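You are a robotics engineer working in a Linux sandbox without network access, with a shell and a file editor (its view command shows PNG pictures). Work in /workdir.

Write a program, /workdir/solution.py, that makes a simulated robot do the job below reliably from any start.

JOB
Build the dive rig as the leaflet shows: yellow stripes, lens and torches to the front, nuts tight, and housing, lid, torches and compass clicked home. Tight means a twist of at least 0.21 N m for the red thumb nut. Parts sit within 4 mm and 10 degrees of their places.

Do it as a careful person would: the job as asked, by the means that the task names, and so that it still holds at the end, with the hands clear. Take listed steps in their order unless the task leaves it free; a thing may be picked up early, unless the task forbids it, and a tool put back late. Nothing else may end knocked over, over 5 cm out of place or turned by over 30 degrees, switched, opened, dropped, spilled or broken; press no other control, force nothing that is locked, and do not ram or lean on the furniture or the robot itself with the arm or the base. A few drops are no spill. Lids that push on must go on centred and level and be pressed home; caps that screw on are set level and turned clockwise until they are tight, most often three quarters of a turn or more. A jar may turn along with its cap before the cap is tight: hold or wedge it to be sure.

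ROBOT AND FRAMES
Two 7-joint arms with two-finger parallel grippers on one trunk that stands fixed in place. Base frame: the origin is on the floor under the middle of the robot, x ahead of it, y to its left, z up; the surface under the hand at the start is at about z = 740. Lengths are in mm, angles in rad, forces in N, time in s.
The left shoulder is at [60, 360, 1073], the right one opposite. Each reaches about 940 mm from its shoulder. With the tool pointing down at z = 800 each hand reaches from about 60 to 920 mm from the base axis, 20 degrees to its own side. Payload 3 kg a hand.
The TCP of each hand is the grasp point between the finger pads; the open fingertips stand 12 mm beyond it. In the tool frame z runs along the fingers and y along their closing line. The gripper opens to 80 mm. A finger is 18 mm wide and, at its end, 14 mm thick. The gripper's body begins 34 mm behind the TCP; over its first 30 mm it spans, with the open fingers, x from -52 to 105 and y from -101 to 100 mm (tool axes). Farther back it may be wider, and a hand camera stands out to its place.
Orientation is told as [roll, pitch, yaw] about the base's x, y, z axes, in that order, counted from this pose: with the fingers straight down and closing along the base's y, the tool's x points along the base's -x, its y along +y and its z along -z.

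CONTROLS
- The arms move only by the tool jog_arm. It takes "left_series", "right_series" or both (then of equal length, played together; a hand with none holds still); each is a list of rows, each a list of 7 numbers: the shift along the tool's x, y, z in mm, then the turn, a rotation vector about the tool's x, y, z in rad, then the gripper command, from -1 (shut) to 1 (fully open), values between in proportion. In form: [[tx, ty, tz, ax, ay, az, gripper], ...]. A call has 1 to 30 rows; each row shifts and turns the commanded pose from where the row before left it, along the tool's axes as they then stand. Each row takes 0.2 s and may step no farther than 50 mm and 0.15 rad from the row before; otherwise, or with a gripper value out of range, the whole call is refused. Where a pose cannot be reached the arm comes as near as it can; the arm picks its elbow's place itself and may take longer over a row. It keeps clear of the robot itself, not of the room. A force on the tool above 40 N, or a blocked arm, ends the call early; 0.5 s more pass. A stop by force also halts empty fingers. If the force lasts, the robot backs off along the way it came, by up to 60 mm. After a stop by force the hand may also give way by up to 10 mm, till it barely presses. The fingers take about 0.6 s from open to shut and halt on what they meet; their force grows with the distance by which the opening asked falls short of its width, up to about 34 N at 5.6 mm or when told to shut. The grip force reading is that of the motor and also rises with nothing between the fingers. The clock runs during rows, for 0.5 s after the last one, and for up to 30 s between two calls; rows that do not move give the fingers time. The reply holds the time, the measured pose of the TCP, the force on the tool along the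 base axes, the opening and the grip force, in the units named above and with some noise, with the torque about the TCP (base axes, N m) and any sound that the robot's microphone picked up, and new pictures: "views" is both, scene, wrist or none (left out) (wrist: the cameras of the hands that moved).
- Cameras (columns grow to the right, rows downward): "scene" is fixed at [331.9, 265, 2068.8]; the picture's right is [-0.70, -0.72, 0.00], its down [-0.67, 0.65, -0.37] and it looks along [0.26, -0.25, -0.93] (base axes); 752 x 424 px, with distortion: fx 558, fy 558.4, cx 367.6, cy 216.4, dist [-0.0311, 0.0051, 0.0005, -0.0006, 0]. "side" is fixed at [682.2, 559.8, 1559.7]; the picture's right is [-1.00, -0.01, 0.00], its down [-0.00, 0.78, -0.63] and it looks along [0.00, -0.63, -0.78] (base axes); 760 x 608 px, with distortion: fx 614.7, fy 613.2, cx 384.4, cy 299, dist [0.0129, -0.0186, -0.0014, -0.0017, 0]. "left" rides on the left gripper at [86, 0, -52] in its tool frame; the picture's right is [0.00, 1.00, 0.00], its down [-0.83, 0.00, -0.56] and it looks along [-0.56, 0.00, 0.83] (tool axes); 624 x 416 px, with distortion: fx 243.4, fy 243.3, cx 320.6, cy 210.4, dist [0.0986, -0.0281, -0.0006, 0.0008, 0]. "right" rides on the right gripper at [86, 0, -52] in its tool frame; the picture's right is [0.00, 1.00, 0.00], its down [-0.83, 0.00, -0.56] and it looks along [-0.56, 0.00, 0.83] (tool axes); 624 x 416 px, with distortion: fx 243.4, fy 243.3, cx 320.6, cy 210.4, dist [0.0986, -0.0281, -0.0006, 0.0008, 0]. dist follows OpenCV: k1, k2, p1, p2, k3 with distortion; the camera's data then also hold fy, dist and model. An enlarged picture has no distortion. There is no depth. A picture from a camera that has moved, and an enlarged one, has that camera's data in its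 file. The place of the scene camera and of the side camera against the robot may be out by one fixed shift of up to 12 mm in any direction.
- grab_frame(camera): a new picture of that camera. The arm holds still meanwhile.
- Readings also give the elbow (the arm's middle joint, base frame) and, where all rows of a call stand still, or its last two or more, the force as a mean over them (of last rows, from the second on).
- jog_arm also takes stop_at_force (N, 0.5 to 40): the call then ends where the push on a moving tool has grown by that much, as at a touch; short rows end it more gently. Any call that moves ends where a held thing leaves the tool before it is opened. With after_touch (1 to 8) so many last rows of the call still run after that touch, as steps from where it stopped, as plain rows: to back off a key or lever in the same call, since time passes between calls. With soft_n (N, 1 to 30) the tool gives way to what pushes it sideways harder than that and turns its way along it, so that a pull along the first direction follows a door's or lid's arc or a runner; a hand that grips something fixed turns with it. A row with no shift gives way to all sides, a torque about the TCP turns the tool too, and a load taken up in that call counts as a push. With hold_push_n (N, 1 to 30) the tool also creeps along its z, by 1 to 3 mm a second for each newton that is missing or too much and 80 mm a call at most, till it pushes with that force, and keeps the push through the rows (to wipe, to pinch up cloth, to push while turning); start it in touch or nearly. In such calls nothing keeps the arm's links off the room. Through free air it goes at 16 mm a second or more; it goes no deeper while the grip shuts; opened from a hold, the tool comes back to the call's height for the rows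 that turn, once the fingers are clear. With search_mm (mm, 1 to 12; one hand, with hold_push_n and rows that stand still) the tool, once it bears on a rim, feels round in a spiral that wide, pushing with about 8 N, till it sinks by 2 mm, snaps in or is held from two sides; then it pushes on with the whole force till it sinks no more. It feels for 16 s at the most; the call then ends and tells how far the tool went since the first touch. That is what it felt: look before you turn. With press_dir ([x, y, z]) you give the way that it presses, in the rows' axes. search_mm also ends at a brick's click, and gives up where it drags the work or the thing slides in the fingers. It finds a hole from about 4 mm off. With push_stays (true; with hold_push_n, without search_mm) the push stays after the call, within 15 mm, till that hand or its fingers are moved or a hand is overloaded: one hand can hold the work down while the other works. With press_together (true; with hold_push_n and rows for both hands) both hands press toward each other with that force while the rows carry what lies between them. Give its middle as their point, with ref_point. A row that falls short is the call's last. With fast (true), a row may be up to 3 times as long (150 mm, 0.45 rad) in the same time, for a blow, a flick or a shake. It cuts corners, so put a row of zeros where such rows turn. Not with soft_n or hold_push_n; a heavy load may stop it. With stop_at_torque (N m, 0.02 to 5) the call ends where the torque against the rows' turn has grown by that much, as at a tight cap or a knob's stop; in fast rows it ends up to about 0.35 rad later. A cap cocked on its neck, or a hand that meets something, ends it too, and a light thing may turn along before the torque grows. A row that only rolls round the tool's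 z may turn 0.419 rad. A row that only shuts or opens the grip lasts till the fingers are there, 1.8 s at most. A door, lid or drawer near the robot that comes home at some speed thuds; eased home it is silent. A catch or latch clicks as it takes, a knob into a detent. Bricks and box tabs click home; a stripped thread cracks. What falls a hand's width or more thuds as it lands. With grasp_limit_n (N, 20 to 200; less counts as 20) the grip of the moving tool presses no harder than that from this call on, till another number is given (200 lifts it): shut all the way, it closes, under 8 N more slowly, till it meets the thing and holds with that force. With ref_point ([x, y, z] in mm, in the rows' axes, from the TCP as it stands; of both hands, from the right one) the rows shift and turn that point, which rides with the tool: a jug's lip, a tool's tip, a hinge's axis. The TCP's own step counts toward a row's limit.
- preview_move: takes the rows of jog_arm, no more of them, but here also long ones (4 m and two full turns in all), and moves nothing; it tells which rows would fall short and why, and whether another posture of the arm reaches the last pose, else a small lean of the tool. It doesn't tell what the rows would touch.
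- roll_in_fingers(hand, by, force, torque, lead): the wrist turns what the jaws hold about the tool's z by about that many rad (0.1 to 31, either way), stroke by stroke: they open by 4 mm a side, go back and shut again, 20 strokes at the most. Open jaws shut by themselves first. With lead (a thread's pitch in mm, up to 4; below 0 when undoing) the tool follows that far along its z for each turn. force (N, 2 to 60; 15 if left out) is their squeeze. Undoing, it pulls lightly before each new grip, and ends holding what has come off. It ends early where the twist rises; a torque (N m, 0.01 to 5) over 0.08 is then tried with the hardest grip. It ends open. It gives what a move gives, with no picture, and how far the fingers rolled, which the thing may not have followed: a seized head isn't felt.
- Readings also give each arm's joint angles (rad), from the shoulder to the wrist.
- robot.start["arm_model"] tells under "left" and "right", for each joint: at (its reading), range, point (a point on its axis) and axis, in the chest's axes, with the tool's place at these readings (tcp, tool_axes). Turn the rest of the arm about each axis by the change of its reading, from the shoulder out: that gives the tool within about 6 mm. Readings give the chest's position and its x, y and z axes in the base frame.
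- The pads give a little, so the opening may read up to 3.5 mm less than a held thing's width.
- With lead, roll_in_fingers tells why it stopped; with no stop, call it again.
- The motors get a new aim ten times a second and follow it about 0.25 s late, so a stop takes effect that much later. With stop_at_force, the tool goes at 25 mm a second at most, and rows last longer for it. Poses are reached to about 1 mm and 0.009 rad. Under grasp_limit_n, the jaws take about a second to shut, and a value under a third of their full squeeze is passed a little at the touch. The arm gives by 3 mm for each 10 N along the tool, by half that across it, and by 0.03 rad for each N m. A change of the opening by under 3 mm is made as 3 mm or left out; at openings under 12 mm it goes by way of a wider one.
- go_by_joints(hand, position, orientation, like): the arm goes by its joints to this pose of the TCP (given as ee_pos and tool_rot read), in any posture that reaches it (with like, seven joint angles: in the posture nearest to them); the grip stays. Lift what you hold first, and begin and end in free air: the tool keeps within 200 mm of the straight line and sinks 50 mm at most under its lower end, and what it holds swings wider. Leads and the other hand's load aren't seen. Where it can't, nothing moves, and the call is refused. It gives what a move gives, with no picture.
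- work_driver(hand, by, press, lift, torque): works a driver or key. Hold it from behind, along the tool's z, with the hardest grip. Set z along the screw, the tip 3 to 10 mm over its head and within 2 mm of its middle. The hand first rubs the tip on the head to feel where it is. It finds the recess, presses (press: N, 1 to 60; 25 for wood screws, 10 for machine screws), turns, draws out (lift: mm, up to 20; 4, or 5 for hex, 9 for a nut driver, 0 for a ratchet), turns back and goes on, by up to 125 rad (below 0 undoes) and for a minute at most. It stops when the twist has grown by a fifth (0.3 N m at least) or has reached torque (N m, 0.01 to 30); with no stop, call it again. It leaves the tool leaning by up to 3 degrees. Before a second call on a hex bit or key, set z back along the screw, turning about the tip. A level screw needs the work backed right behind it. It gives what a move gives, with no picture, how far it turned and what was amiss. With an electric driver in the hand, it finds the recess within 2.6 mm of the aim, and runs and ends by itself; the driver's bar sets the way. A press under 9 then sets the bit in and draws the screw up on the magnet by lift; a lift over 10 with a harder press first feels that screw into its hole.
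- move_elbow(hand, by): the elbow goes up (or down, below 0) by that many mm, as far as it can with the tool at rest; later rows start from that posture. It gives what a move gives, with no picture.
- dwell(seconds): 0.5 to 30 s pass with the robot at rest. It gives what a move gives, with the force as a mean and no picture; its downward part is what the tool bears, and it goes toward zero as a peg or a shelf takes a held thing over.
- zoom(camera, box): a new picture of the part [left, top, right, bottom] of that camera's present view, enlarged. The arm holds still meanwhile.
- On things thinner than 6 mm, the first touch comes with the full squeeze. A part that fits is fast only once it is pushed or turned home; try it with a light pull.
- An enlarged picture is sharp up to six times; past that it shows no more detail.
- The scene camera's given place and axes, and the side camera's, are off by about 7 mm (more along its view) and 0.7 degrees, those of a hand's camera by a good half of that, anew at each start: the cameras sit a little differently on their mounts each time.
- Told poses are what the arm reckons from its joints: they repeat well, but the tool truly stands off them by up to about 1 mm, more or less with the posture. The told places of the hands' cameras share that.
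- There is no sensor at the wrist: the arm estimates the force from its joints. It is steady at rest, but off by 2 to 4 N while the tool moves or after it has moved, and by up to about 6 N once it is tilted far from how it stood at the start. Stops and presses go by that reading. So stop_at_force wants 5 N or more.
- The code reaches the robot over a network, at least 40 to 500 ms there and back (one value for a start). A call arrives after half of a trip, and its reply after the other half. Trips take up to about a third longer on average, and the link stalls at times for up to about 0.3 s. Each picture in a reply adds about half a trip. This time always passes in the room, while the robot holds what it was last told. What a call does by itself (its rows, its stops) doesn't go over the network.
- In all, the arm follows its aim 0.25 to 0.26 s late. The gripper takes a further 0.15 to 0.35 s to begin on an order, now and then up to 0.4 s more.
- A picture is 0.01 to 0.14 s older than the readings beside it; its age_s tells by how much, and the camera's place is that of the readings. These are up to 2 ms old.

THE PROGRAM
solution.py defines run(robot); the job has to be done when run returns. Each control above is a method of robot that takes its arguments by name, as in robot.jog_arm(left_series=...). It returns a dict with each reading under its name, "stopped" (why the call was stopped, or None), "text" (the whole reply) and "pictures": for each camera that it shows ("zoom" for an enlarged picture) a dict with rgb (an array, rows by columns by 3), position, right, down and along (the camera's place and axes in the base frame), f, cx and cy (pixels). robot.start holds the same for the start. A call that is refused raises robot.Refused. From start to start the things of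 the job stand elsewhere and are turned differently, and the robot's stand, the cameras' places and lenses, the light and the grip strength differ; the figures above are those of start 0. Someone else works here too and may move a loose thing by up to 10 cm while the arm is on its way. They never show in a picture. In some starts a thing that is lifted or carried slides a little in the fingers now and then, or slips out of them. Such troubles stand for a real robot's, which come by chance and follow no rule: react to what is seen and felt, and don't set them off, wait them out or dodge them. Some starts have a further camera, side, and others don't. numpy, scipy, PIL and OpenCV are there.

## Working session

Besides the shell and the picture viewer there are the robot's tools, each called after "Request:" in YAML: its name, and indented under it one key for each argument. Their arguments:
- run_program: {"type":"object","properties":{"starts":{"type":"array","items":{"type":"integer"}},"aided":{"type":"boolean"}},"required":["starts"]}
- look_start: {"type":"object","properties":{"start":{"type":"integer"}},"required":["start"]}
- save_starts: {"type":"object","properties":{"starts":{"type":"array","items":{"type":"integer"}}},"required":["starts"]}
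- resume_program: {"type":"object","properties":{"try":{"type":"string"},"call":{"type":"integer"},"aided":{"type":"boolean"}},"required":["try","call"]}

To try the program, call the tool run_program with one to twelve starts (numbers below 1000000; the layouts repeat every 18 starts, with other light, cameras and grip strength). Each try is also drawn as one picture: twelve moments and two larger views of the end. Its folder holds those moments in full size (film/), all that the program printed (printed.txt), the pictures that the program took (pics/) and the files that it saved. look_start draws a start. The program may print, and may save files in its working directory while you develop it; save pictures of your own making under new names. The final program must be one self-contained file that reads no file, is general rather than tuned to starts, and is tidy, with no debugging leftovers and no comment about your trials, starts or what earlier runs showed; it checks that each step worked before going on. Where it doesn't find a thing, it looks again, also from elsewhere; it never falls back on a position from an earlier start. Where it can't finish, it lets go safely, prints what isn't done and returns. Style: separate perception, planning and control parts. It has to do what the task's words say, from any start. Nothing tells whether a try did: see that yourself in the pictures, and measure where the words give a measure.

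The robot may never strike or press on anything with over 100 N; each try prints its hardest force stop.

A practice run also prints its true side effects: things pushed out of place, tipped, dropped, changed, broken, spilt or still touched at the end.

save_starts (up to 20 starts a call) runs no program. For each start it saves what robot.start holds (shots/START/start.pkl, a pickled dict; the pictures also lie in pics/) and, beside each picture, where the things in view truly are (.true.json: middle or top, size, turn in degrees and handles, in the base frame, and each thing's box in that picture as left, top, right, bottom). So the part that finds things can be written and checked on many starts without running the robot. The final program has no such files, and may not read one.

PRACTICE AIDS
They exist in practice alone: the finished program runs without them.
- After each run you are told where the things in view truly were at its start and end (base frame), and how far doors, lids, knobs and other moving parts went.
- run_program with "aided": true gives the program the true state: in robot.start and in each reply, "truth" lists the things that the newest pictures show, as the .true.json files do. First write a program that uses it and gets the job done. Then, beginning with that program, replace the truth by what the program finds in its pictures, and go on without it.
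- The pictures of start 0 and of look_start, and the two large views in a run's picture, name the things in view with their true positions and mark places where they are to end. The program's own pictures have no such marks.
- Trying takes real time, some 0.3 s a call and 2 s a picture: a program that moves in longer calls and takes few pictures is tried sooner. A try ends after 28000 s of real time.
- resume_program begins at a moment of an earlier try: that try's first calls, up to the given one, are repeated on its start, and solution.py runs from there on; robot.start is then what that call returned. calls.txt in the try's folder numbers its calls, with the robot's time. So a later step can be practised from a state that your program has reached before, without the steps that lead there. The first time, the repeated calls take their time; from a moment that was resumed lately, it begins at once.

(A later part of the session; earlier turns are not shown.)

```bash
cd /workdir; cat src/41_grasps.py
```

```text
# ----------------------------------------------------------------------------
# Planning: grasps
# ----------------------------------------------------------------------------

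PAD_MIDDLE = 3.5
WIDEST = 80
ACROSS, ALONG, ENDWISE = [pose()], [pose(yaw=pi / 2)], [pose(roll=pi / 2)]
ALL_ROUND = [pose(yaw=k * pi / 12) for k in range(12)]
PITCHES = np.r_[np.arange(-30, 30) * pi / 30, 0.24, -0.24, 0.375]

# Where the pads may hold a thing: its width there, the closing lines (along the thing's y,
# x or z), the pads' middle as lists of x, y and z, best first, and a cost.
PINCHES = {
    "base": [(48, ACROSS, (0, 8, -8, 10, -10), (4,), (23.5, 24.2), 0)],
    "housing": [(38, ACROSS, (0, 3, -3, 6, -6), (0,), (29, 32, 34.5), 0),
                (47.2, ACROSS, (22.5, -22.5), (-4.6,), (28, 33, 18), 8),
                (38, ENDWISE, (26, -26), (-12, 12), (19,), 8)],
    "camera": [(26, ACROSS, (0, 6, -6, 12, -12, 22, -22), (0,), (37, 40, 30, 22, 8), 0),
               (64, ALONG, (0,), (0, 3, -3), (37, 40, 30, 22, 8), 0.3),
               (44, ENDWISE, (0, 20, -20), (0, 3, -3), (22,), 8)],
    "lid": [(38, ACROSS, (0, 4, -4, 8, -8), (0,), (9.8, 11.2, 12.5, 13.5), 0),
            (38, ACROSS, (0, 14, -14, 28, -28), (0,), (13.8, 2.2, 6), 8),
            (16, ENDWISE, (0, 28, -28), (12, -12), (8,), 8)],
    "filter": [(4, ACROSS, (0, 5, -5, 10, -10), (0,), (38.5, 40.5, 35), 0),
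               (4, ACROSS, (13, -13), (0,), (9,), 8),
               (44, ALONG, (0,), (0, 7.6, -7.6, 9, -9), (31, 20, 9), 8),
               (40, ENDWISE, (0,), (7.6, -7.6, 9, -9), (20,), 8)],
    "weight": [(46, ACROSS, (0,), (0,), (9.8, 11.2, 12.5, 13.7), 0),
               (46, ACROSS, (0,), (0,), (15.4, 16.2), 3),
               (12, ENDWISE, (15,), (0,), (6,), 8)],
    "grip": [(29.4, ACROSS, (0,), (0,), (76, 79, 70, 56, 42), 0)],
    "bar": [(35.8, ACROSS, (0, 8, -8, 16, -16), (0,), (6, 8, 9.8, 11), 0),
            (35.8, ACROSS, (0, 20, -20), (0,), (13.7, 2), 8),
            (8, ALONG, (PIN, -PIN), (0,), (22, 28), 12),
            (8, ENDWISE, (23, -23), (11, -11), (4,), 12)],
    "nut": [(29.8, ACROSS, (0,), (0,), (11, 12.5, 14, 6, 2.2, 0), 0),
            (16, ENDWISE, (3,), (0,), (8,), 8)],
    "compass": [(29.8, ALL_ROUND, (0,), (0,), (15, 16.5, 17.5, 9, 5, 2), 0),
                (19, ENDWISE, (0,), (0,), (9.5,), 8)],
    "float": [(35.8, ACROSS, (0,), (0,), (32, 36, 26), 0),
              (44, ENDWISE, (0, 5), (0,), (22,), 8)],
    "torch": [(29.8, ALONG, (0,), (2, 6), (44, 47), 0),
              (29.8, ALONG, (0,), (19, -4), (44,), 6),
              (56, ACROSS, (0,), (0,), (44, 49), 6),
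              (29.8, ENDWISE, (0,), (21,), (44,), 8)],
}

# The sides on which a thing can stand, upright first, each with the lean from
# which it still settles there.
ON_END = [pose(pitch=pi / 2), pose(pitch=-pi / 2)]
STANCES = {
    "base": [(pose(), 0.3)], "weight": [(pose(), 0.6)], "bar": [(pose(), 0.6)],
    "grip": [(pose(), 0.12)], "float": [(pose(), 0.3)], "torch": [(pose(), 0)],
    "housing": [(pose(), 0.4), *((T, 0.16) for T in ON_END)],
    "camera": [(pose(), 0.25), *((T, 0.16) for T in ON_END)],
    "lid": [(pose(), 0.5), *((T, 0.04) for T in ON_END)],
    "nut": [(pose(), 0.5), (ON_END[0], 0.32)],
    "compass": [(pose(), 0.5), (ON_END[0], 0.36)],
}


@dataclass(eq=False)
class Grasp:
    """The tool's pose in the frame of the thing that it holds. The fingers shut to no less than least."""
    kind: Kind
    tool: np.ndarray
    width: float
    least: float
    cost: float

    @cached_property
    def fouling(self):
        """The cost of the hand's nearness to the thing itself."""
        points = apply(inv(self.tool), self.kind.shape.skin)
        fingers = distance_to(finger_solids(self.width + 2), points)
        hand = distance_to(HAND_SOLIDS, points)
        return 4 * ramp(hand, 9, 2) + ramp(fingers, 0.8, 0.3) if fingers > 0.3 and hand > 2 else np.inf


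@lru_cache(maxsize=None)
def grasps(kind):
    found = []
    pitches = [pose(pitch=pitch) @ TOOL_DOWN @ pose(z=-PAD_MIDDLE) for pitch in PITCHES]
    for width, lines, xs, ys, zs, extra in PINCHES[kind.name]:
        flips = (0, pi) if kind.turns == 1 or lines is ENDWISE else (0,)
        for x, y, (rank, z), line, flip in product(xs, ys, enumerate(zs), lines, flips):
            cost = extra + 0.07 * (abs(x - xs[0]) + abs(y - ys[0])) + 0.25 * rank
            pinch = pose(x, y, z) @ line @ pose(yaw=flip)
            found += [Grasp(kind, pinch @ pitch, width, max(width - 4.5, 1), cost) for pitch in pitches]
    return found


def rough_grasps(thing):
    """Pinches from all round a thing as it lies. It may swing into line as the fingers shut."""
    points, found = apply(thing.pose, thing.kind.shape.surface), []
    x, y, z = points.mean(axis=0)
    heights = np.maximum(np.linspace(z, points[:, 2].max() + 4, 4), points[:, 2].min() + 9.6)
    for yaw, height in product(np.arange(24) * pi / 12, np.unique(heights)):
        pinch = pose(x, y, height, yaw)
        local = apply(inv(pinch), points)
        across = local[(np.abs(local[:, 0]) < 16) & (local[:, 2] > -14), 1]
        if len(across) and np.ptp(across) < WIDEST - 7:
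            pinch = inv(thing.pose) @ pinch @ pose(y=(across.min() + across.max()) / 2)
            width, cost = np.ptp(across), 10 + np.ptp(across) / 15 + (height - z) / 4
            found += [Grasp(thing.kind, pinch @ pose(pitch=pitch) @ TOOL_DOWN @ pose(z=-PAD_MIDDLE), width, 1, cost)
                      for pitch in np.arange(-4, 5) * 0.24]
    return found


def lean_costs(poses, tools, most_tilt):
    """For each tool (in a thing's frame) and pose of the thing, the cost of the tool's lean."""
    upward = poses[:, 2] @ tools
    angle, roll = np.arccos(np.clip(-upward[..., 2], -1, 1)), np.abs(upward[..., 1])
    good = (angle < most_tilt) & (roll < 0.45)
    good[good] = (upward[good] @ hand_corners().T).min(axis=1) > TABLE
    return np.where(good, 1.2 * angle + 3 * roll, np.inf)


# ----------------------------------------------------------------------------
# Planning: bringing a thing from one place to another
# ----------------------------------------------------------------------------

@dataclass
class Goals:
    """Poses at which a thing may be let go, with the poses in which it then comes to rest.

    slide is how far it may slide down by itself; most_tilt limits the tool's lean.
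    """
    poses: np.ndarray
    rests: np.ndarray
    slide: float = 0.0
    most_tilt: float = 1.0

    @cached_property
    def costs(self):
        agreement = (self.poses[:, 2, :3] * self.rests[:, 2, :3]).sum(axis=1)
        return 5 * np.arccos(np.clip(agreement, -1, 1))

    def has(self, rest):
        return any(np.array_equal(T, rest) for T in self.rests)

    def without(self, unwanted):
        keep = np.array([not unwanted(T) for T in self.rests], bool)
        return Goals(self.poses[keep], self.rests[keep], self.slide, self.most_tilt)


@dataclass
class Pick:
    """How to take a thing: which of its like turns the grasp means, and the fingers' opening."""
    turn: np.ndarray
    opening: float
    cost: float


@dataclass
class Place:
    """Where a thing is let go, or how far above that, and how it comes to rest."""
    goal: np.ndarray
    drop: float
    rest: np.ndarray
    cost: float


@dataclass
class Transfer:
    thing: Thing
    arm: object
    grasp: Grasp
    pick: Pick
    place: Place
    cost: float
    hands_over: bool = False

    @property
    def grip(self):
        """The tool's pose when it takes the thing."""
        return self.thing.pose @ self.pick.turn @ self.grasp.tool


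def cheapest(options):
    return min((option for option in options if option and option.cost < np.inf),
               key=lambda option: option.cost, default=None)


def least_first(costs):
    return sorted(np.flatnonzero(costs < np.inf), key=lambda k: costs[k])


class Planner:
    """Plans how one thing gets from where it is to another place."""
    LET_GO = 8
    AWKWARD = 10

    def __init__(self, scene, arms, thing, without=(), closest=1.5):
        self.arms, self.kind, self.thing = arms, thing.kind, thing
        self.relief = Relief(scene, [thing, *without, *scene.hands], closest)
        self.at_start = Relief(scene, [thing, *without], closest) if scene.hands else self.relief
        self.bench = scene.bench[0, 3]

    @staticmethod
    def strains(arm, relief, poses, tools, costs):
        """These costs of each tool at each pose of the thing, with the arm's strain added."""
        k, m = np.nonzero(costs < np.inf)
        reached, out = poses[m] @ tools[k], costs.copy()
        if len(k):
            out[k, m] += arm.linkage.strain(reached, relief) + 0.1 * np.abs(reached[:, 0, 1])
        return out

    def gets_round(self, start, tool, opening):
        """Whether the open fingers, coming straight down, pass the thing itself."""
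        points = apply(start, self.kind.shape.shell[::2]) - UP * np.array([7, 15, 25, 37, 50])[:, None, None]
        return distance_to(finger_solids(opening), apply(inv(tool), points.reshape(-1, 3))) > 0.5

    def best_pick(self, start, grasp, costs, limit):
        """The cheapest way, under a limit, to take the thing in this grasp."""
        best = Pick(None, None, limit)
        for k in least_first(costs):
            tool = start @ self.kind.symmetries[k] @ grasp.tool
            if any(norm(turn_between(T, tool)) < 0.35 for T in self.thing.failed):
                continue
            for extra, cost in ((16, costs[k]), (7, costs[k] + 1)):
                if cost < best.cost:
                    opening = min(round(grasp.width + extra), WIDEST)
                    cost += Relief.crowding(self.at_start.hand_lack(tool, opening))
                    if cost < best.cost and self.gets_round(start, tool, opening):
                        best = Pick(self.kind.symmetries[k], opening, cost)
        return best if best.opening else None

    def best_place(self, goals, tool, width, costs, limit=np.inf, slack=0.0):
        """The cheapest way, under a limit, to let go of the thing that this tool holds."""
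        best = Place(None, None, None, limit)
        for k in least_first(costs):
            if costs[k] < best.cost:
                lack = self.relief.hand_lack(goals.poses[k] @ tool, min(round(width + self.LET_GO), WIDEST))
                lack[:, 0] -= slack
                for drop in {0.0, *lack[(lack > 0) & (lack < goals.slide)]}:
                    cost = costs[k] + Relief.crowding(lack - drop) + 0.05 * drop
                    best = min(best, Place(goals.poses[k], drop, goals.rests[k], cost), key=lambda place: place.cost)
        return None if best.goal is None else best

    def transfer(self, goals, start=None, choice=None):
        """The best way to bring the thing to one of the goals in one of a choice of grasps, or None."""
        start = self.thing.pose if start is None else start
        starts, choice = start @ self.kind.symmetries, choice or grasps(self.kind)
        tools = np.array([grasp.tool for grasp in choice])
        first = lean_costs(starts, tools, 1.0)
        usable = np.flatnonzero(first.min(axis=1) < np.inf)
        choice, tools, first = [choice[k] for k in usable], tools[usable], first[usable]
        last = lean_costs(goals.poses, tools, goals.most_tilt) + goals.costs
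        bounds = [grasp.cost for grasp in choice] + first.min(axis=1) + last.min(axis=1, initial=np.inf)
        order, best = least_first(bounds), Transfer(None, None, None, None, None, np.inf)
        for batch in (order[k:k + 20] for k in range(0, len(order), 20)):
            batch = [k for k in batch if bounds[k] < best.cost and bounds[k] + choice[k].fouling < best.cost]
            for arm in self.arms:
                here = self.strains(arm, self.at_start, starts, tools[batch], first[batch])
                reached = np.where(here.min(axis=1, keepdims=True) < np.inf, last[batch], np.inf)
                there = self.strains(arm, self.relief, goals.poses, tools[batch], reached)
                for k, a, b in zip(batch, here, there):
                    grasp = choice[k]
                    own = grasp.cost + grasp.fouling
                    pick = b.min() < np.inf and self.best_pick(start, grasp, a, best.cost - own - b.min())
                    place = pick and self.best_place(goals, grasp.tool, grasp.width, b, best.cost - own - pick.cost)
                    if place:
                        best = Transfer(self.thing, arm, grasp, pick, place, own + pick.cost + place.cost)
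        return best if best.arm else None

    def place_held(self, arm, goals):
        """The best way to bring the thing to one of the goals as the hand now holds it, or None."""
        tools = inv(arm.in_hand)[None]
        costs = lean_costs(goals.poses, tools, 1.2) + goals.costs
        costs = self.strains(arm, self.relief, goals.poses, tools, costs)[0]
        costs += [norm(turn_between(T, self.thing.pose)) for T in goals.poses]
        return self.best_place(goals, tools[0], arm.width, costs, slack=2.5)

    def standing(self, T, x, y):
        """The thing turned like T, on the table, with its middle over x and y."""
        T = shifted(T, [x, y, 0] - apply(T, self.kind.shape.middle))
        return raised(T, TABLE - apply(T, self.kind.shape.edge)[:, 2].min())

    def has_room(self, T):
        cells = self.relief.cells(apply(T, self.kind.shape.skin[::5]))
        return max(self.relief.layers[-1][cells].max(), self.relief.floor[cells].max()) < TABLE + 1

    def rests(self, stances, clear_of=()):
        """Goals on the bare table, to either side of the rig, for these (side up, lean) pairs."""
        poses, rests = [], []
        for (stance, give), side, yaw in product(stances, (1, -1), np.arange(12) * pi / 6):
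            spots = (self.standing(pose(yaw=yaw) @ stance, self.bench + x, side * y)
                     for y in (300, 350, 250, 400) for x in (0, 40, -35))
            rest = next((T for T in spots if self.has_room(T) and all(gap_between(T, t.pose) > 170 for t in clear_of)), None)
            if rest is None:
                continue
            x, y, height = apply(rest, self.kind.shape.middle) - TABLE * UP
            for dx, dy in [(0, 0)] + [d for g in (give / 2, give) if g for d in ((g, 0), (-g, 0), (0, g), (0, -g))]:
                leaning = pose(yaw=yaw) @ pose(pitch=dx, roll=-dy) @ stance
                poses.append(self.standing(leaning, *apply(pose(x, y, yaw=yaw), [dx * height, dy * height, 0])[:2]))
                rests.append(rest)
        return Goals(np.reshape(poses, (-1, 4, 4)), np.reshape(rests, (-1, 4, 4)))

    @cached_property
    def stages(self):
        """Rests on the table on the way to a seat: upright, on end, and turned as it is now."""
        stances = STANCES.get(self.kind.name, [])
        return [self.rests(some) for some in (stances[:1], stances[1:], [(self.thing.pose, 0)])]

    def offer(self, start):
        """For a thing too thin to stand: a way to hold it up by its foot for the other hand to take, or None."""
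        if self.kind.name in STANCES:
            return None
        poses = pose(self.bench + 60, 0, TABLE + 260) @ self.kind.headings
        by_foot = [grasp for grasp in grasps(self.kind) if grasp.tool[2, 0] < -0.95 and grasp.tool[2, 3] < 15]
        plan = self.transfer(Goals(poses, poses, most_tilt=1.9), start, by_foot)
        return plan and replace(plan, hands_over=True)

    def route(self, goals, depth=3, start=None):
        """The first transfer of a way to a goal, with rests between where need be, at the whole way's cost."""
        best = self.transfer(goals, start) or self.offer(start)
        for stage, rests in enumerate(self.stages[:depth] if not best or best.cost > self.AWKWARD else ()):
            choice = grasps(self.kind) + (rough_grasps(self.thing) if rests is self.stages[-1] else [])
            for _ in range(3):
                first = self.transfer(rests, start, choice)
                then = first and self.route(goals, stage, first.place.rest)
                if not first or then:
                    break
                tried = first.place.rest
                rests = rests.without(lambda T: gap_between(T, tried) < 200 and norm(turn_between(T, tried)) < 0.6)
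            if then:
                return cheapest([best, replace(first, cost=first.cost + then.cost + 1)])
        return best

    def topple(self):
        """A way to put the thing in the open, as near upright as can be, and let it settle as it will, or None."""
        T, choice = self.thing.pose, grasps(self.kind) + rough_grasps(self.thing)
        stances = (twist([0, 0, 0, *angle * unit(np.cross(T[:3, 2], UP))]) @ T
                   for angle in np.linspace(min(lean(T), 1.5), 0, 6))
        return next(filter(None, (self.transfer(self.rests([(stance, 0)]), T, choice) for stance in stances)), None)


def next_transfer(scene, arms, things, goals):
    """What to move first so as to bring one of these things to a goal: that thing, or one in its way."""
    def effort(plan):
        return plan.cost if plan else np.inf

    plan = cheapest(Planner(scene, arms, thing).transfer(goals) for thing in things)
    if effort(plan) > Planner.AWKWARD:
        plan = cheapest(Planner(scene, arms, thing).route(goals) for thing in things)
    if effort(plan) < 7:
        return plan
    thing = plan.thing if plan else things[0]
    near = sorted((t for t in scene.things if not t.mounted and 0 < norm(t.middle - thing.middle) < 170),
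                  key=lambda t: norm(t.middle - thing.middle))[:6]
    free = near and Planner(scene, arms, thing, near).route(goals)
    if not effort(free) < effort(plan) - 3:
        return plan

    def hindrance(other):
        relief = Relief(scene, {thing, *near} - {other})
        return (effort(Planner(scene, arms, thing, [other]).transfer(goals)) < effort(free) + 2,
                Relief.crowding(relief.hand_lack(free.grip, free.pick.opening)))

    for other in sorted(near, key=hindrance, reverse=True)[:3]:
        planner = Planner(scene, arms, other)
        aside = planner.transfer(planner.rests(STANCES.get(other.kind.name, [])[:1], clear_of=[thing]))
        if aside and aside.cost < effort(plan) - 3:
            return aside
    return plan
```

```bash
cd /workdir; grep -n "\.index\b\|\.rim\b\|\.tag\b\|self\.tag\|rim" src/3*.py src/20_shapes.py | head -20; cat src/30_view.py src/31_fit.py
```

```text
src/30_view.py:157:        self.index, self.points = chosen, shape.edge[chosen]
src/30_view.py:164:        self.rim = facing[:, 0] != facing[:, 1]
src/32_find.py:59:    """A tray is known by being beige just inside its rim and not just outside."""
src/20_shapes.py:25:    """A block from height z[0] to z[1] with round corners and bevelled rims."""
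src/20_shapes.py:66:         self.crease, self.tag) = (np.concatenate(c) for c in zip(*edges))
# ----------------------------------------------------------------------------
# Perception: pictures
# ----------------------------------------------------------------------------

# Hue (degrees), its tolerance, and the least saturation of the coloured parts.
HUES = {BLUE: (217, 13, 0.42), YELLOW: (46, 9, 0.42), RED: (1, 8, 0.42),
        ORANGE: (21, 7, 0.45), TEAL: (185, 13, 0.32)}


def ramp(value, zero, one):
    return np.clip((value - zero) / (one - zero), 0, 1)


class View:
    """A picture, with the place and lens of its camera."""

    def __init__(self, picture, place=None, grey=None):
        self.rgb = np.asarray(picture["rgb"])
        self.pose = place
        self.focal = np.array([picture["f"], picture.get("fy", picture["f"])], float)
        self.centre = np.array([picture["cx"], picture["cy"]], float)
        self.grey = np.percentile(self.rgb[::4, ::4], 70, axis=(0, 1)) if grey is None else grey
        self.size = np.array(self.rgb.shape[1::-1])
        self.blockers = []
        if picture.get("dist") is not None:
            K = np.array([[self.focal[0], 0, self.centre[0]],
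                          [0, self.focal[1], self.centre[1]], [0, 0, 1]])
            self.rgb = cv2.undistort(self.rgb, K, np.array(picture["dist"], float))

    def pixels(self, local):
        """Where points, given in the camera's frame, show in the picture."""
        return local[..., :2] / np.maximum(local[..., 2:], 1.0) * self.focal + self.centre

    def project(self, points):
        return self.pixels(apply(inv(self.pose), points))

    def inside(self, uv, margin=3):
        return ((uv > margin) & (uv < self.size - 1 - margin)).all(axis=-1)

    def on_plane(self, uv, z):
        """The points at height z that show at these pixels."""
        rays = np.c_[(uv - self.centre) / self.focal, np.ones(len(uv))] @ self.pose[:3, :3].T
        reach = (z - self.pose[2, 3]) / np.minimum(rays[:, 2], -1e-3)
        return self.pose[:3, 3] + rays * reach[:, None]

    @cached_property
    def balanced(self):
        """The picture, smoothed and scaled so that the table top is grey 1."""
        return cv2.GaussianBlur(self.rgb.astype(np.float32), (0, 0), 0.7) / self.grey.astype(np.float32)

    @cached_property
    def tone(self):
        """Brightness on a scale on which dark and light edges count alike."""
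        return np.sqrt(self.balanced + np.float32(0.04))

    @cached_property
    def colours(self):
        """For each pixel and each of COLOURS, how well they match (0 to 1)."""
        hue, sat, value = cv2.split(cv2.cvtColor(self.balanced, cv2.COLOR_RGB2HSV))
        out = np.ones(hue.shape + (len(COLOURS),), np.float32)
        for colour, (middle, width, least) in HUES.items():
            off = np.abs((hue - middle + 180) % 360 - 180)
            out[..., colour] = (ramp(off, 1.5 * width, width) * ramp(sat, least - 0.15, least)
                                * ramp(value * sat, 0.04, 0.09))
        dull = ramp(value * sat, 0.36, 0.24)
        out[..., BLACK] = ramp(value, 0.65, 0.48) * ramp(value * sat, 0.15, 0.09)
        out[..., WHITE] = dull * ramp(value, 0.5, 0.75)
        out[..., STEEL] = out[..., CLEAR] = dull * ramp(value, 0.25, 0.45)
        warm = ramp(np.abs(hue - 42), 25, 15)
        out[..., BEIGE] = warm * ramp(sat, 0.06, 0.1) * ramp(sat, 0.4, 0.3) * ramp(value, 0.3, 0.5)
        return out

    @cached_property
    def edginess(self):
        """For each pixel, how near it is to an edge (0 to 1), turned by twice the angle at which that runs."""
        down, right = np.gradient(self.tone, axis=(0, 1))
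        runs = ((down - 1j * right) ** 2).sum(axis=-1)
        slope = np.sqrt((down ** 2 + right ** 2).sum(axis=-1))
        far, nearest = distance_transform_edt(slope - cv2.GaussianBlur(slope, (0, 0), 2.5) < 0.004, return_indices=True)
        return np.exp(1j * np.angle(runs))[tuple(nearest)] / (1 + (far / (self.focal[0] / 200)) ** 2)

    def lookup(self, image, uv, *layer):
        col = np.clip(np.rint(uv[..., 0]).astype(int), 0, self.size[0] - 1)
        row = np.clip(np.rint(uv[..., 1]).astype(int), 0, self.size[1] - 1)
        return image[(row, col, *layer)]

    def match(self, uv, colour):
        """How well the pixels at uv match the colours that are expected there."""
        return self.lookup(self.colours, uv, colour)

    def covered(self, things, colour=ANY, margin=2):
        """A mask of the pixels that the hand, or these (shape, pose) pairs with this colour, cover."""
        mask = np.zeros(self.rgb.shape[:2], np.uint8)
        for shape, T in list(things) + self.blockers:
            chosen = shape.paint != CLEAR if colour == ANY else np.isin(shape.paint, (ANY, colour))
            faces = apply(inv(self.pose) @ T, shape.triangles[chosen])
            corners = self.pixels(faces[faces[..., 2].min(axis=1) > 5])
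            for face in np.rint(corners[self.inside(corners, -150).any(axis=1)]).astype(np.int32):
                cv2.fillConvexPoly(mask, face, 1)
        return cv2.dilate(mask, np.ones((2 * margin + 1,) * 2, np.uint8)) > 0


def hidden(points, blockers, slack=1.5):
    """Which points (camera frame) lie behind one of the (shape, pose, glass) blockers."""
    out = np.zeros(len(points), bool)
    if not len(points):
        return out
    depth = np.maximum(points[:, 2], 1.0)
    uv = points[:, :2] / depth[:, None]
    low, high = uv.min(axis=0), uv.max(axis=0)
    for shape, T, see_through in blockers:
        middle = apply(T, shape.middle)
        if middle[2] - shape.radius > depth.max() or middle[2] + shape.radius < 0:
            continue
        eye = inv(T)[:3, 3]
        front = np.einsum("ij,ij->i", shape.facing, eye - shape.triangles[:, 0]) > 0
        faces = apply(T, shape.triangles[front & ((shape.paint != CLEAR) | (not see_through))])
        faces = faces[faces[..., 2].max(axis=1) > 5]
        flat = faces[..., :2] / np.maximum(faces[..., 2:], 1.0)
        behind = faces[..., 2:].min(axis=1) < 1
        lo, hi = np.where(behind, -np.inf, flat.min(axis=1)), np.where(behind, np.inf, flat.max(axis=1))
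        near = ((hi > low) & (lo < high)).all(axis=1)
        faces, lo, hi = faces[near], lo[near], hi[near]
        i, k = np.nonzero((uv[:, :1] > lo[:, 0]) & (uv[:, :1] < hi[:, 0])
                          & (uv[:, 1:] > lo[:, 1]) & (uv[:, 1:] < hi[:, 1]))
        sides = np.cross(faces[:, [1, 2, 0]], faces[:, [2, 0, 1]])
        sides /= np.einsum("ij,ij->i", sides[:, 0], faces[:, 0])[:, None, None] + 1e-18
        weights = np.einsum("ijk,ik->ij", sides[k], points[i])
        out[i[(weights > 0).all(axis=1) & (weights.sum(axis=1) * (1 - slack / depth[i]) > 1)]] = True
    return out


def thinned(indices, most):
    if len(indices) <= most:
        return indices
    return indices[np.linspace(0, len(indices) - 1, most).astype(int)]


class Sighting:
    """The edges and surface of a shape that a view should show at a pose.

    The pose leads from the shape to the camera; blockers are (shape, pose)
    pairs, likewise in the camera's frame.
    """

    def __init__(self, view, shape, T, blockers=(), most=700):
        self.view, self.shape, self.T = view, shape, T
        self.blockers = [(shape, T, False)] + [(s, P, True) for s, P in blockers]
        self.eye = inv(T)[:3, 3]
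        ray = self.eye - shape.edge
        left = np.einsum("ij,ij->i", shape.left, ray) > 0
        right = np.einsum("ij,ij->i", shape.right, ray) > 0
        chosen = np.flatnonzero((left != right) | (left & shape.crease))
        chosen = thinned(chosen, 3 * most)
        self.in_picture = float(view.inside(view.pixels(apply(T, shape.edge[chosen]))).mean())
        chosen = self._seen(shape.edge, chosen, most)
        self.index, self.points = chosen, shape.edge[chosen]
        self.uv = view.pixels(apply(T, self.points))
        ahead = view.pixels(apply(T, self.points + 0.1 * shape.tangent[chosen]))
        self.along = unit(ahead - self.uv)
        self.across = np.c_[self.along[:, 1], -self.along[:, 0]]
        facing = np.c_[left[chosen], right[chosen]]
        self.sides = np.where(facing, shape.edge_colours[chosen], ANY)
        self.rim = facing[:, 0] != facing[:, 1]

    def _seen(self, points, chosen, most):
        local = apply(self.T, points[chosen])
        chosen = thinned(chosen[self.view.inside(self.view.pixels(local)) & (local[:, 2] > 10)], most)
        return chosen[~hidden(apply(self.T, points[chosen]), self.blockers)]

    def colour_matches(self):
        """For each colour that should show: how well it does, and at how many points."""
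        shape, out = self.shape, []
        square = np.einsum("ij,ij->i", shape.normal, unit(self.eye - shape.surface)) > 0.25
        groups = [thinned(np.flatnonzero(square & (shape.colour == colour)), 120)
                  for colour in np.unique(shape.colour)]
        if groups:
            chosen = self._seen(shape.surface, np.concatenate(groups), 1000)
            colours = shape.colour[chosen]
            match = self.view.match(self.view.pixels(apply(self.T, shape.surface[chosen])), colours)
            out = [(match[colours == c].mean(), (colours == c).sum()) for c in np.unique(colours)]
        return np.array(out).reshape(-1, 2)

    def scan(self, reach):
        """Look across each edge, reach pixels to either side, for edges in the picture.

        Leaves the steps at which they were found and their strength.
        """
        steps = np.arange(-reach - 2, reach + 3, dtype=np.float32)
        line = self.uv[:, None] + steps[None, :, None] * self.across[:, None]
        rows = []
        for side in (-2.0, -1.0, 0.0, 1.0, 2.0):
            at = (line + side * self.along[:, None]).astype(np.float32)
            rows.append(cv2.remap(self.view.tone, at[..., 0], at[..., 1], cv2.INTER_LINEAR,
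                                  borderMode=cv2.BORDER_REPLICATE))
        mean = sum(rows) / 5
        slope = norm(mean[:, 2:] - mean[:, :-2], axis=2) / 2
        askew = norm(rows[3] - rows[1], axis=2)[:, 2:-2] / 2
        before, here, after = slope[:, :-2], slope[:, 1:-1], slope[:, 2:]
        peak = (here >= before) & (here > after)
        strength = peak * ramp(here, 0.004, 0.02) * ramp(here / (askew + 0.004), 1.0, 2.5)
        line = line[:, 2:-2]
        for side, sign in ((0, 2.0), (1, -2.0)):
            probe = line + sign * self.across[:, None]
            strength *= 0.3 + 0.7 * self.view.match(probe, self.sides[:, side, None])
        self.strength = strength * self.view.inside(line)
        self.steps = steps[2:-2] + 0.5 * peak * (before - after) / (before - 2 * here + after - 1e-9)
        self.reach = reach

    def nearest(self, shift, width):
        """The picture's edge near each shifted model edge, and how sure it is."""
        off = self.steps - shift[:, None]
        weight = self.strength * np.exp(-0.5 * (off / width) ** 2)
        total = weight.sum(axis=1)
        return (weight * off).sum(axis=1) / (total + 1e-9), total / (total + 0.15)

    def shifts(self, T):
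        """How far each edge moves across itself when the pose becomes T."""
        return np.einsum("ij,ij->i", self.view.pixels(apply(T, self.points)) - self.uv, self.across)
# ----------------------------------------------------------------------------
# Perception: fitting shapes to pictures
# ----------------------------------------------------------------------------

@dataclass
class Fit:
    """Fitted numbers, with the shares of edges and of colours that agree."""
    x: np.ndarray
    edges: float
    colours: float
    count: int
    in_picture: float
    pose: np.ndarray = None

    @property
    def score(self):
        return self.edges * self.colours

    @property
    def evidence(self):
        """Of two fits that agree equally well, this favours the one that explains more."""
        return (self.score - 0.4) * self.count

    @property
    def sure(self):
        """Whether the fit is good enough to tell a thing from anything else."""
        return self.count > 20 and self.score > (0.42 if self.count > 400 else 0.5)

    @property
    def holds(self):
        """Whether the fit is good enough for a thing that is expected there."""
        return self.edges > 0.42 and (self.colours > 0.5 or self.score > 0.3) and self.count > 30


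def best_of(fits):
    return max(fits, key=lambda result: result.score)


def leverage(slopes):
    """Weights for edges that give more say to those that tell what few others do."""
    solved = np.linalg.solve(slopes.T @ slopes + 4 * np.eye(slopes.shape[1]), slopes.T)
    say = np.abs(np.einsum("ij,ji->i", slopes, solved)) ** 0.7 + 1e-9
    return say / say.sum()


def coarse_step(sightings, slopes, x, sigma):
    """The best of many trial steps, from wide to narrow, for edges that move linearly."""
    rng = np.random.default_rng(0)
    chosen = [thinned(np.arange(len(s.uv)), 320 // len(sightings) + 20) for s in sightings]
    J = np.concatenate([slope[c] for slope, c in zip(slopes, chosen)]) * sigma
    strength = np.concatenate([s.strength[c] for s, c in zip(sightings, chosen)])
    reach, rows, say = sightings[0].reach, np.arange(len(J)), leverage(J)
    best, scale = np.zeros((1, len(x))), 1.2
    swing = float(np.sqrt((J ** 2).sum(axis=1).mean()))
    while True:
        width = max(0.2 * scale * swing, 1.0)
        table = gaussian_filter1d(strength, width, axis=1, mode="constant") * width * 2.5
        table = np.pad(np.minimum(table, 1), ((0, 0), (1, 1)))
        trials = np.r_[best, best[rng.integers(len(best), size=2000)]
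                       + scale * rng.standard_normal((2000, len(x)))]
        column = np.clip(np.rint(trials @ J.T).astype(int) + reach + 1, 0, 2 * reach + 2)
        score = table[rows, column] @ say - 0.002 * ((trials + x / sigma) ** 2).sum(axis=1)
        best = trials[np.argsort(-score)[:40]]
        if scale * swing < 1.5:
            return best[0] * sigma
        scale *= 0.55


def fit(layout, sigma, rounds=3, search=True):
    """The numbers at which shapes agree best with the edges in their pictures.

    layout(x) lists (view, shape, pose, blockers) as Sighting takes them; sigma
    tells how far each number may be from zero.
    """
    sigma = np.asarray(sigma, float)
    x = np.zeros(len(sigma))
    for turn in range(rounds):
        sightings = [Sighting(*entry) for entry in layout(x)]
        used = [k for k, s in enumerate(sightings) if len(s.uv) > 3]
        sightings = [sightings[k] for k in used]
        if not sightings:
            return Fit(x, 0.0, 0.0, 0, 0.0)
        probes = [layout(x + 0.01 * step) for step in np.diag(sigma)]
        slopes = [np.column_stack([s.shifts(p[k][2]) for p in probes]) / (0.01 * sigma)
                  for k, s in zip(used, sightings)]
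        J = np.concatenate(slopes)
        wide = search and turn < 2
        narrow = 1.0 if turn == 0 else 0.3
        swing = np.percentile(norm(J * sigma, axis=1), 80)
        for s in sightings:
            s.scan(int(np.clip(2.5 * narrow * swing, 7, 90)) if wide else 7)
        step = coarse_step(sightings, slopes, x * narrow, sigma * narrow) if wide else 0 * x
        for width in (2.0, 1.5, 1.2, 1.0, 1.0, 0.8, 0.8, 0.8):
            found = [s.nearest(slope @ step, width) for s, slope in zip(sightings, slopes)]
            off, weight = (np.concatenate(c) for c in zip(*found))
            H = J.T @ (J * weight[:, None]) + np.diag(4 / sigma ** 2)
            step = step + np.linalg.solve(H, J.T @ (weight * off) - 4 * (x + step) / sigma ** 2)
        x = x + step
    match, count = np.concatenate([s.colour_matches() for s in sightings]).T
    count = np.minimum(count, 15)
    return Fit(x, float(weight @ leverage(J * sigma) / 0.85), float(match @ count / max(count.sum(), 1)),
               len(weight), max(s.in_picture for s in sightings))


def fit_pose(views, bodies, sigma, others=(), frame=None, **options):
    """Refine the pose of the first of some (shape, pose) bodies that move as one.

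    sigma is given for shifts along and turns about the axes of frame (if left
    out, the first body's axes at its middle). others are bodies that may hide them.
    """
    shape, guess = bodies[0]
    frame = guess @ pose(*shape.middle) if frame is None else frame
    sigma = np.asarray(sigma, float)
    free = sigma > 0
    cameras = [inv(view.pose) for view in views]
    blockers = [[(s, C @ T) for s, T in list(others) + view.blockers] for view, C in zip(views, cameras)]

    def motion(x):
        step = np.zeros(6)
        step[free] = x
        return frame @ twist(step) @ inv(frame)

    def layout(x):
        entries = []
        for view, C, fixed in zip(views, cameras, blockers):
            moved = [(s, C @ motion(x) @ T) for s, T in bodies]
            entries += [(view, *body, fixed + moved[:k] + moved[k + 1:]) for k, body in enumerate(moved)]
        return entries

    result = fit(layout, sigma[free], **options)
    result.pose = motion(result.x) @ guess
    return result


def camera_mount(shots):
    """A hand camera's pose on its tool, from (view, opening) shots of the fingers."""
    wires = [(view, finger_wire(opening)) for view, opening in shots]
    result = fit(lambda x: [(view, wire, inv(CAMERA_MOUNT @ twist(x)), []) for view, wire in wires],
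                 [3, 3, 6, 0.008, 0.008, 0.008])
    TRACE("mount", result.x.round(3), result.edges)
    return CAMERA_MOUNT @ twist(result.x) if result.edges > 0.5 else None
```

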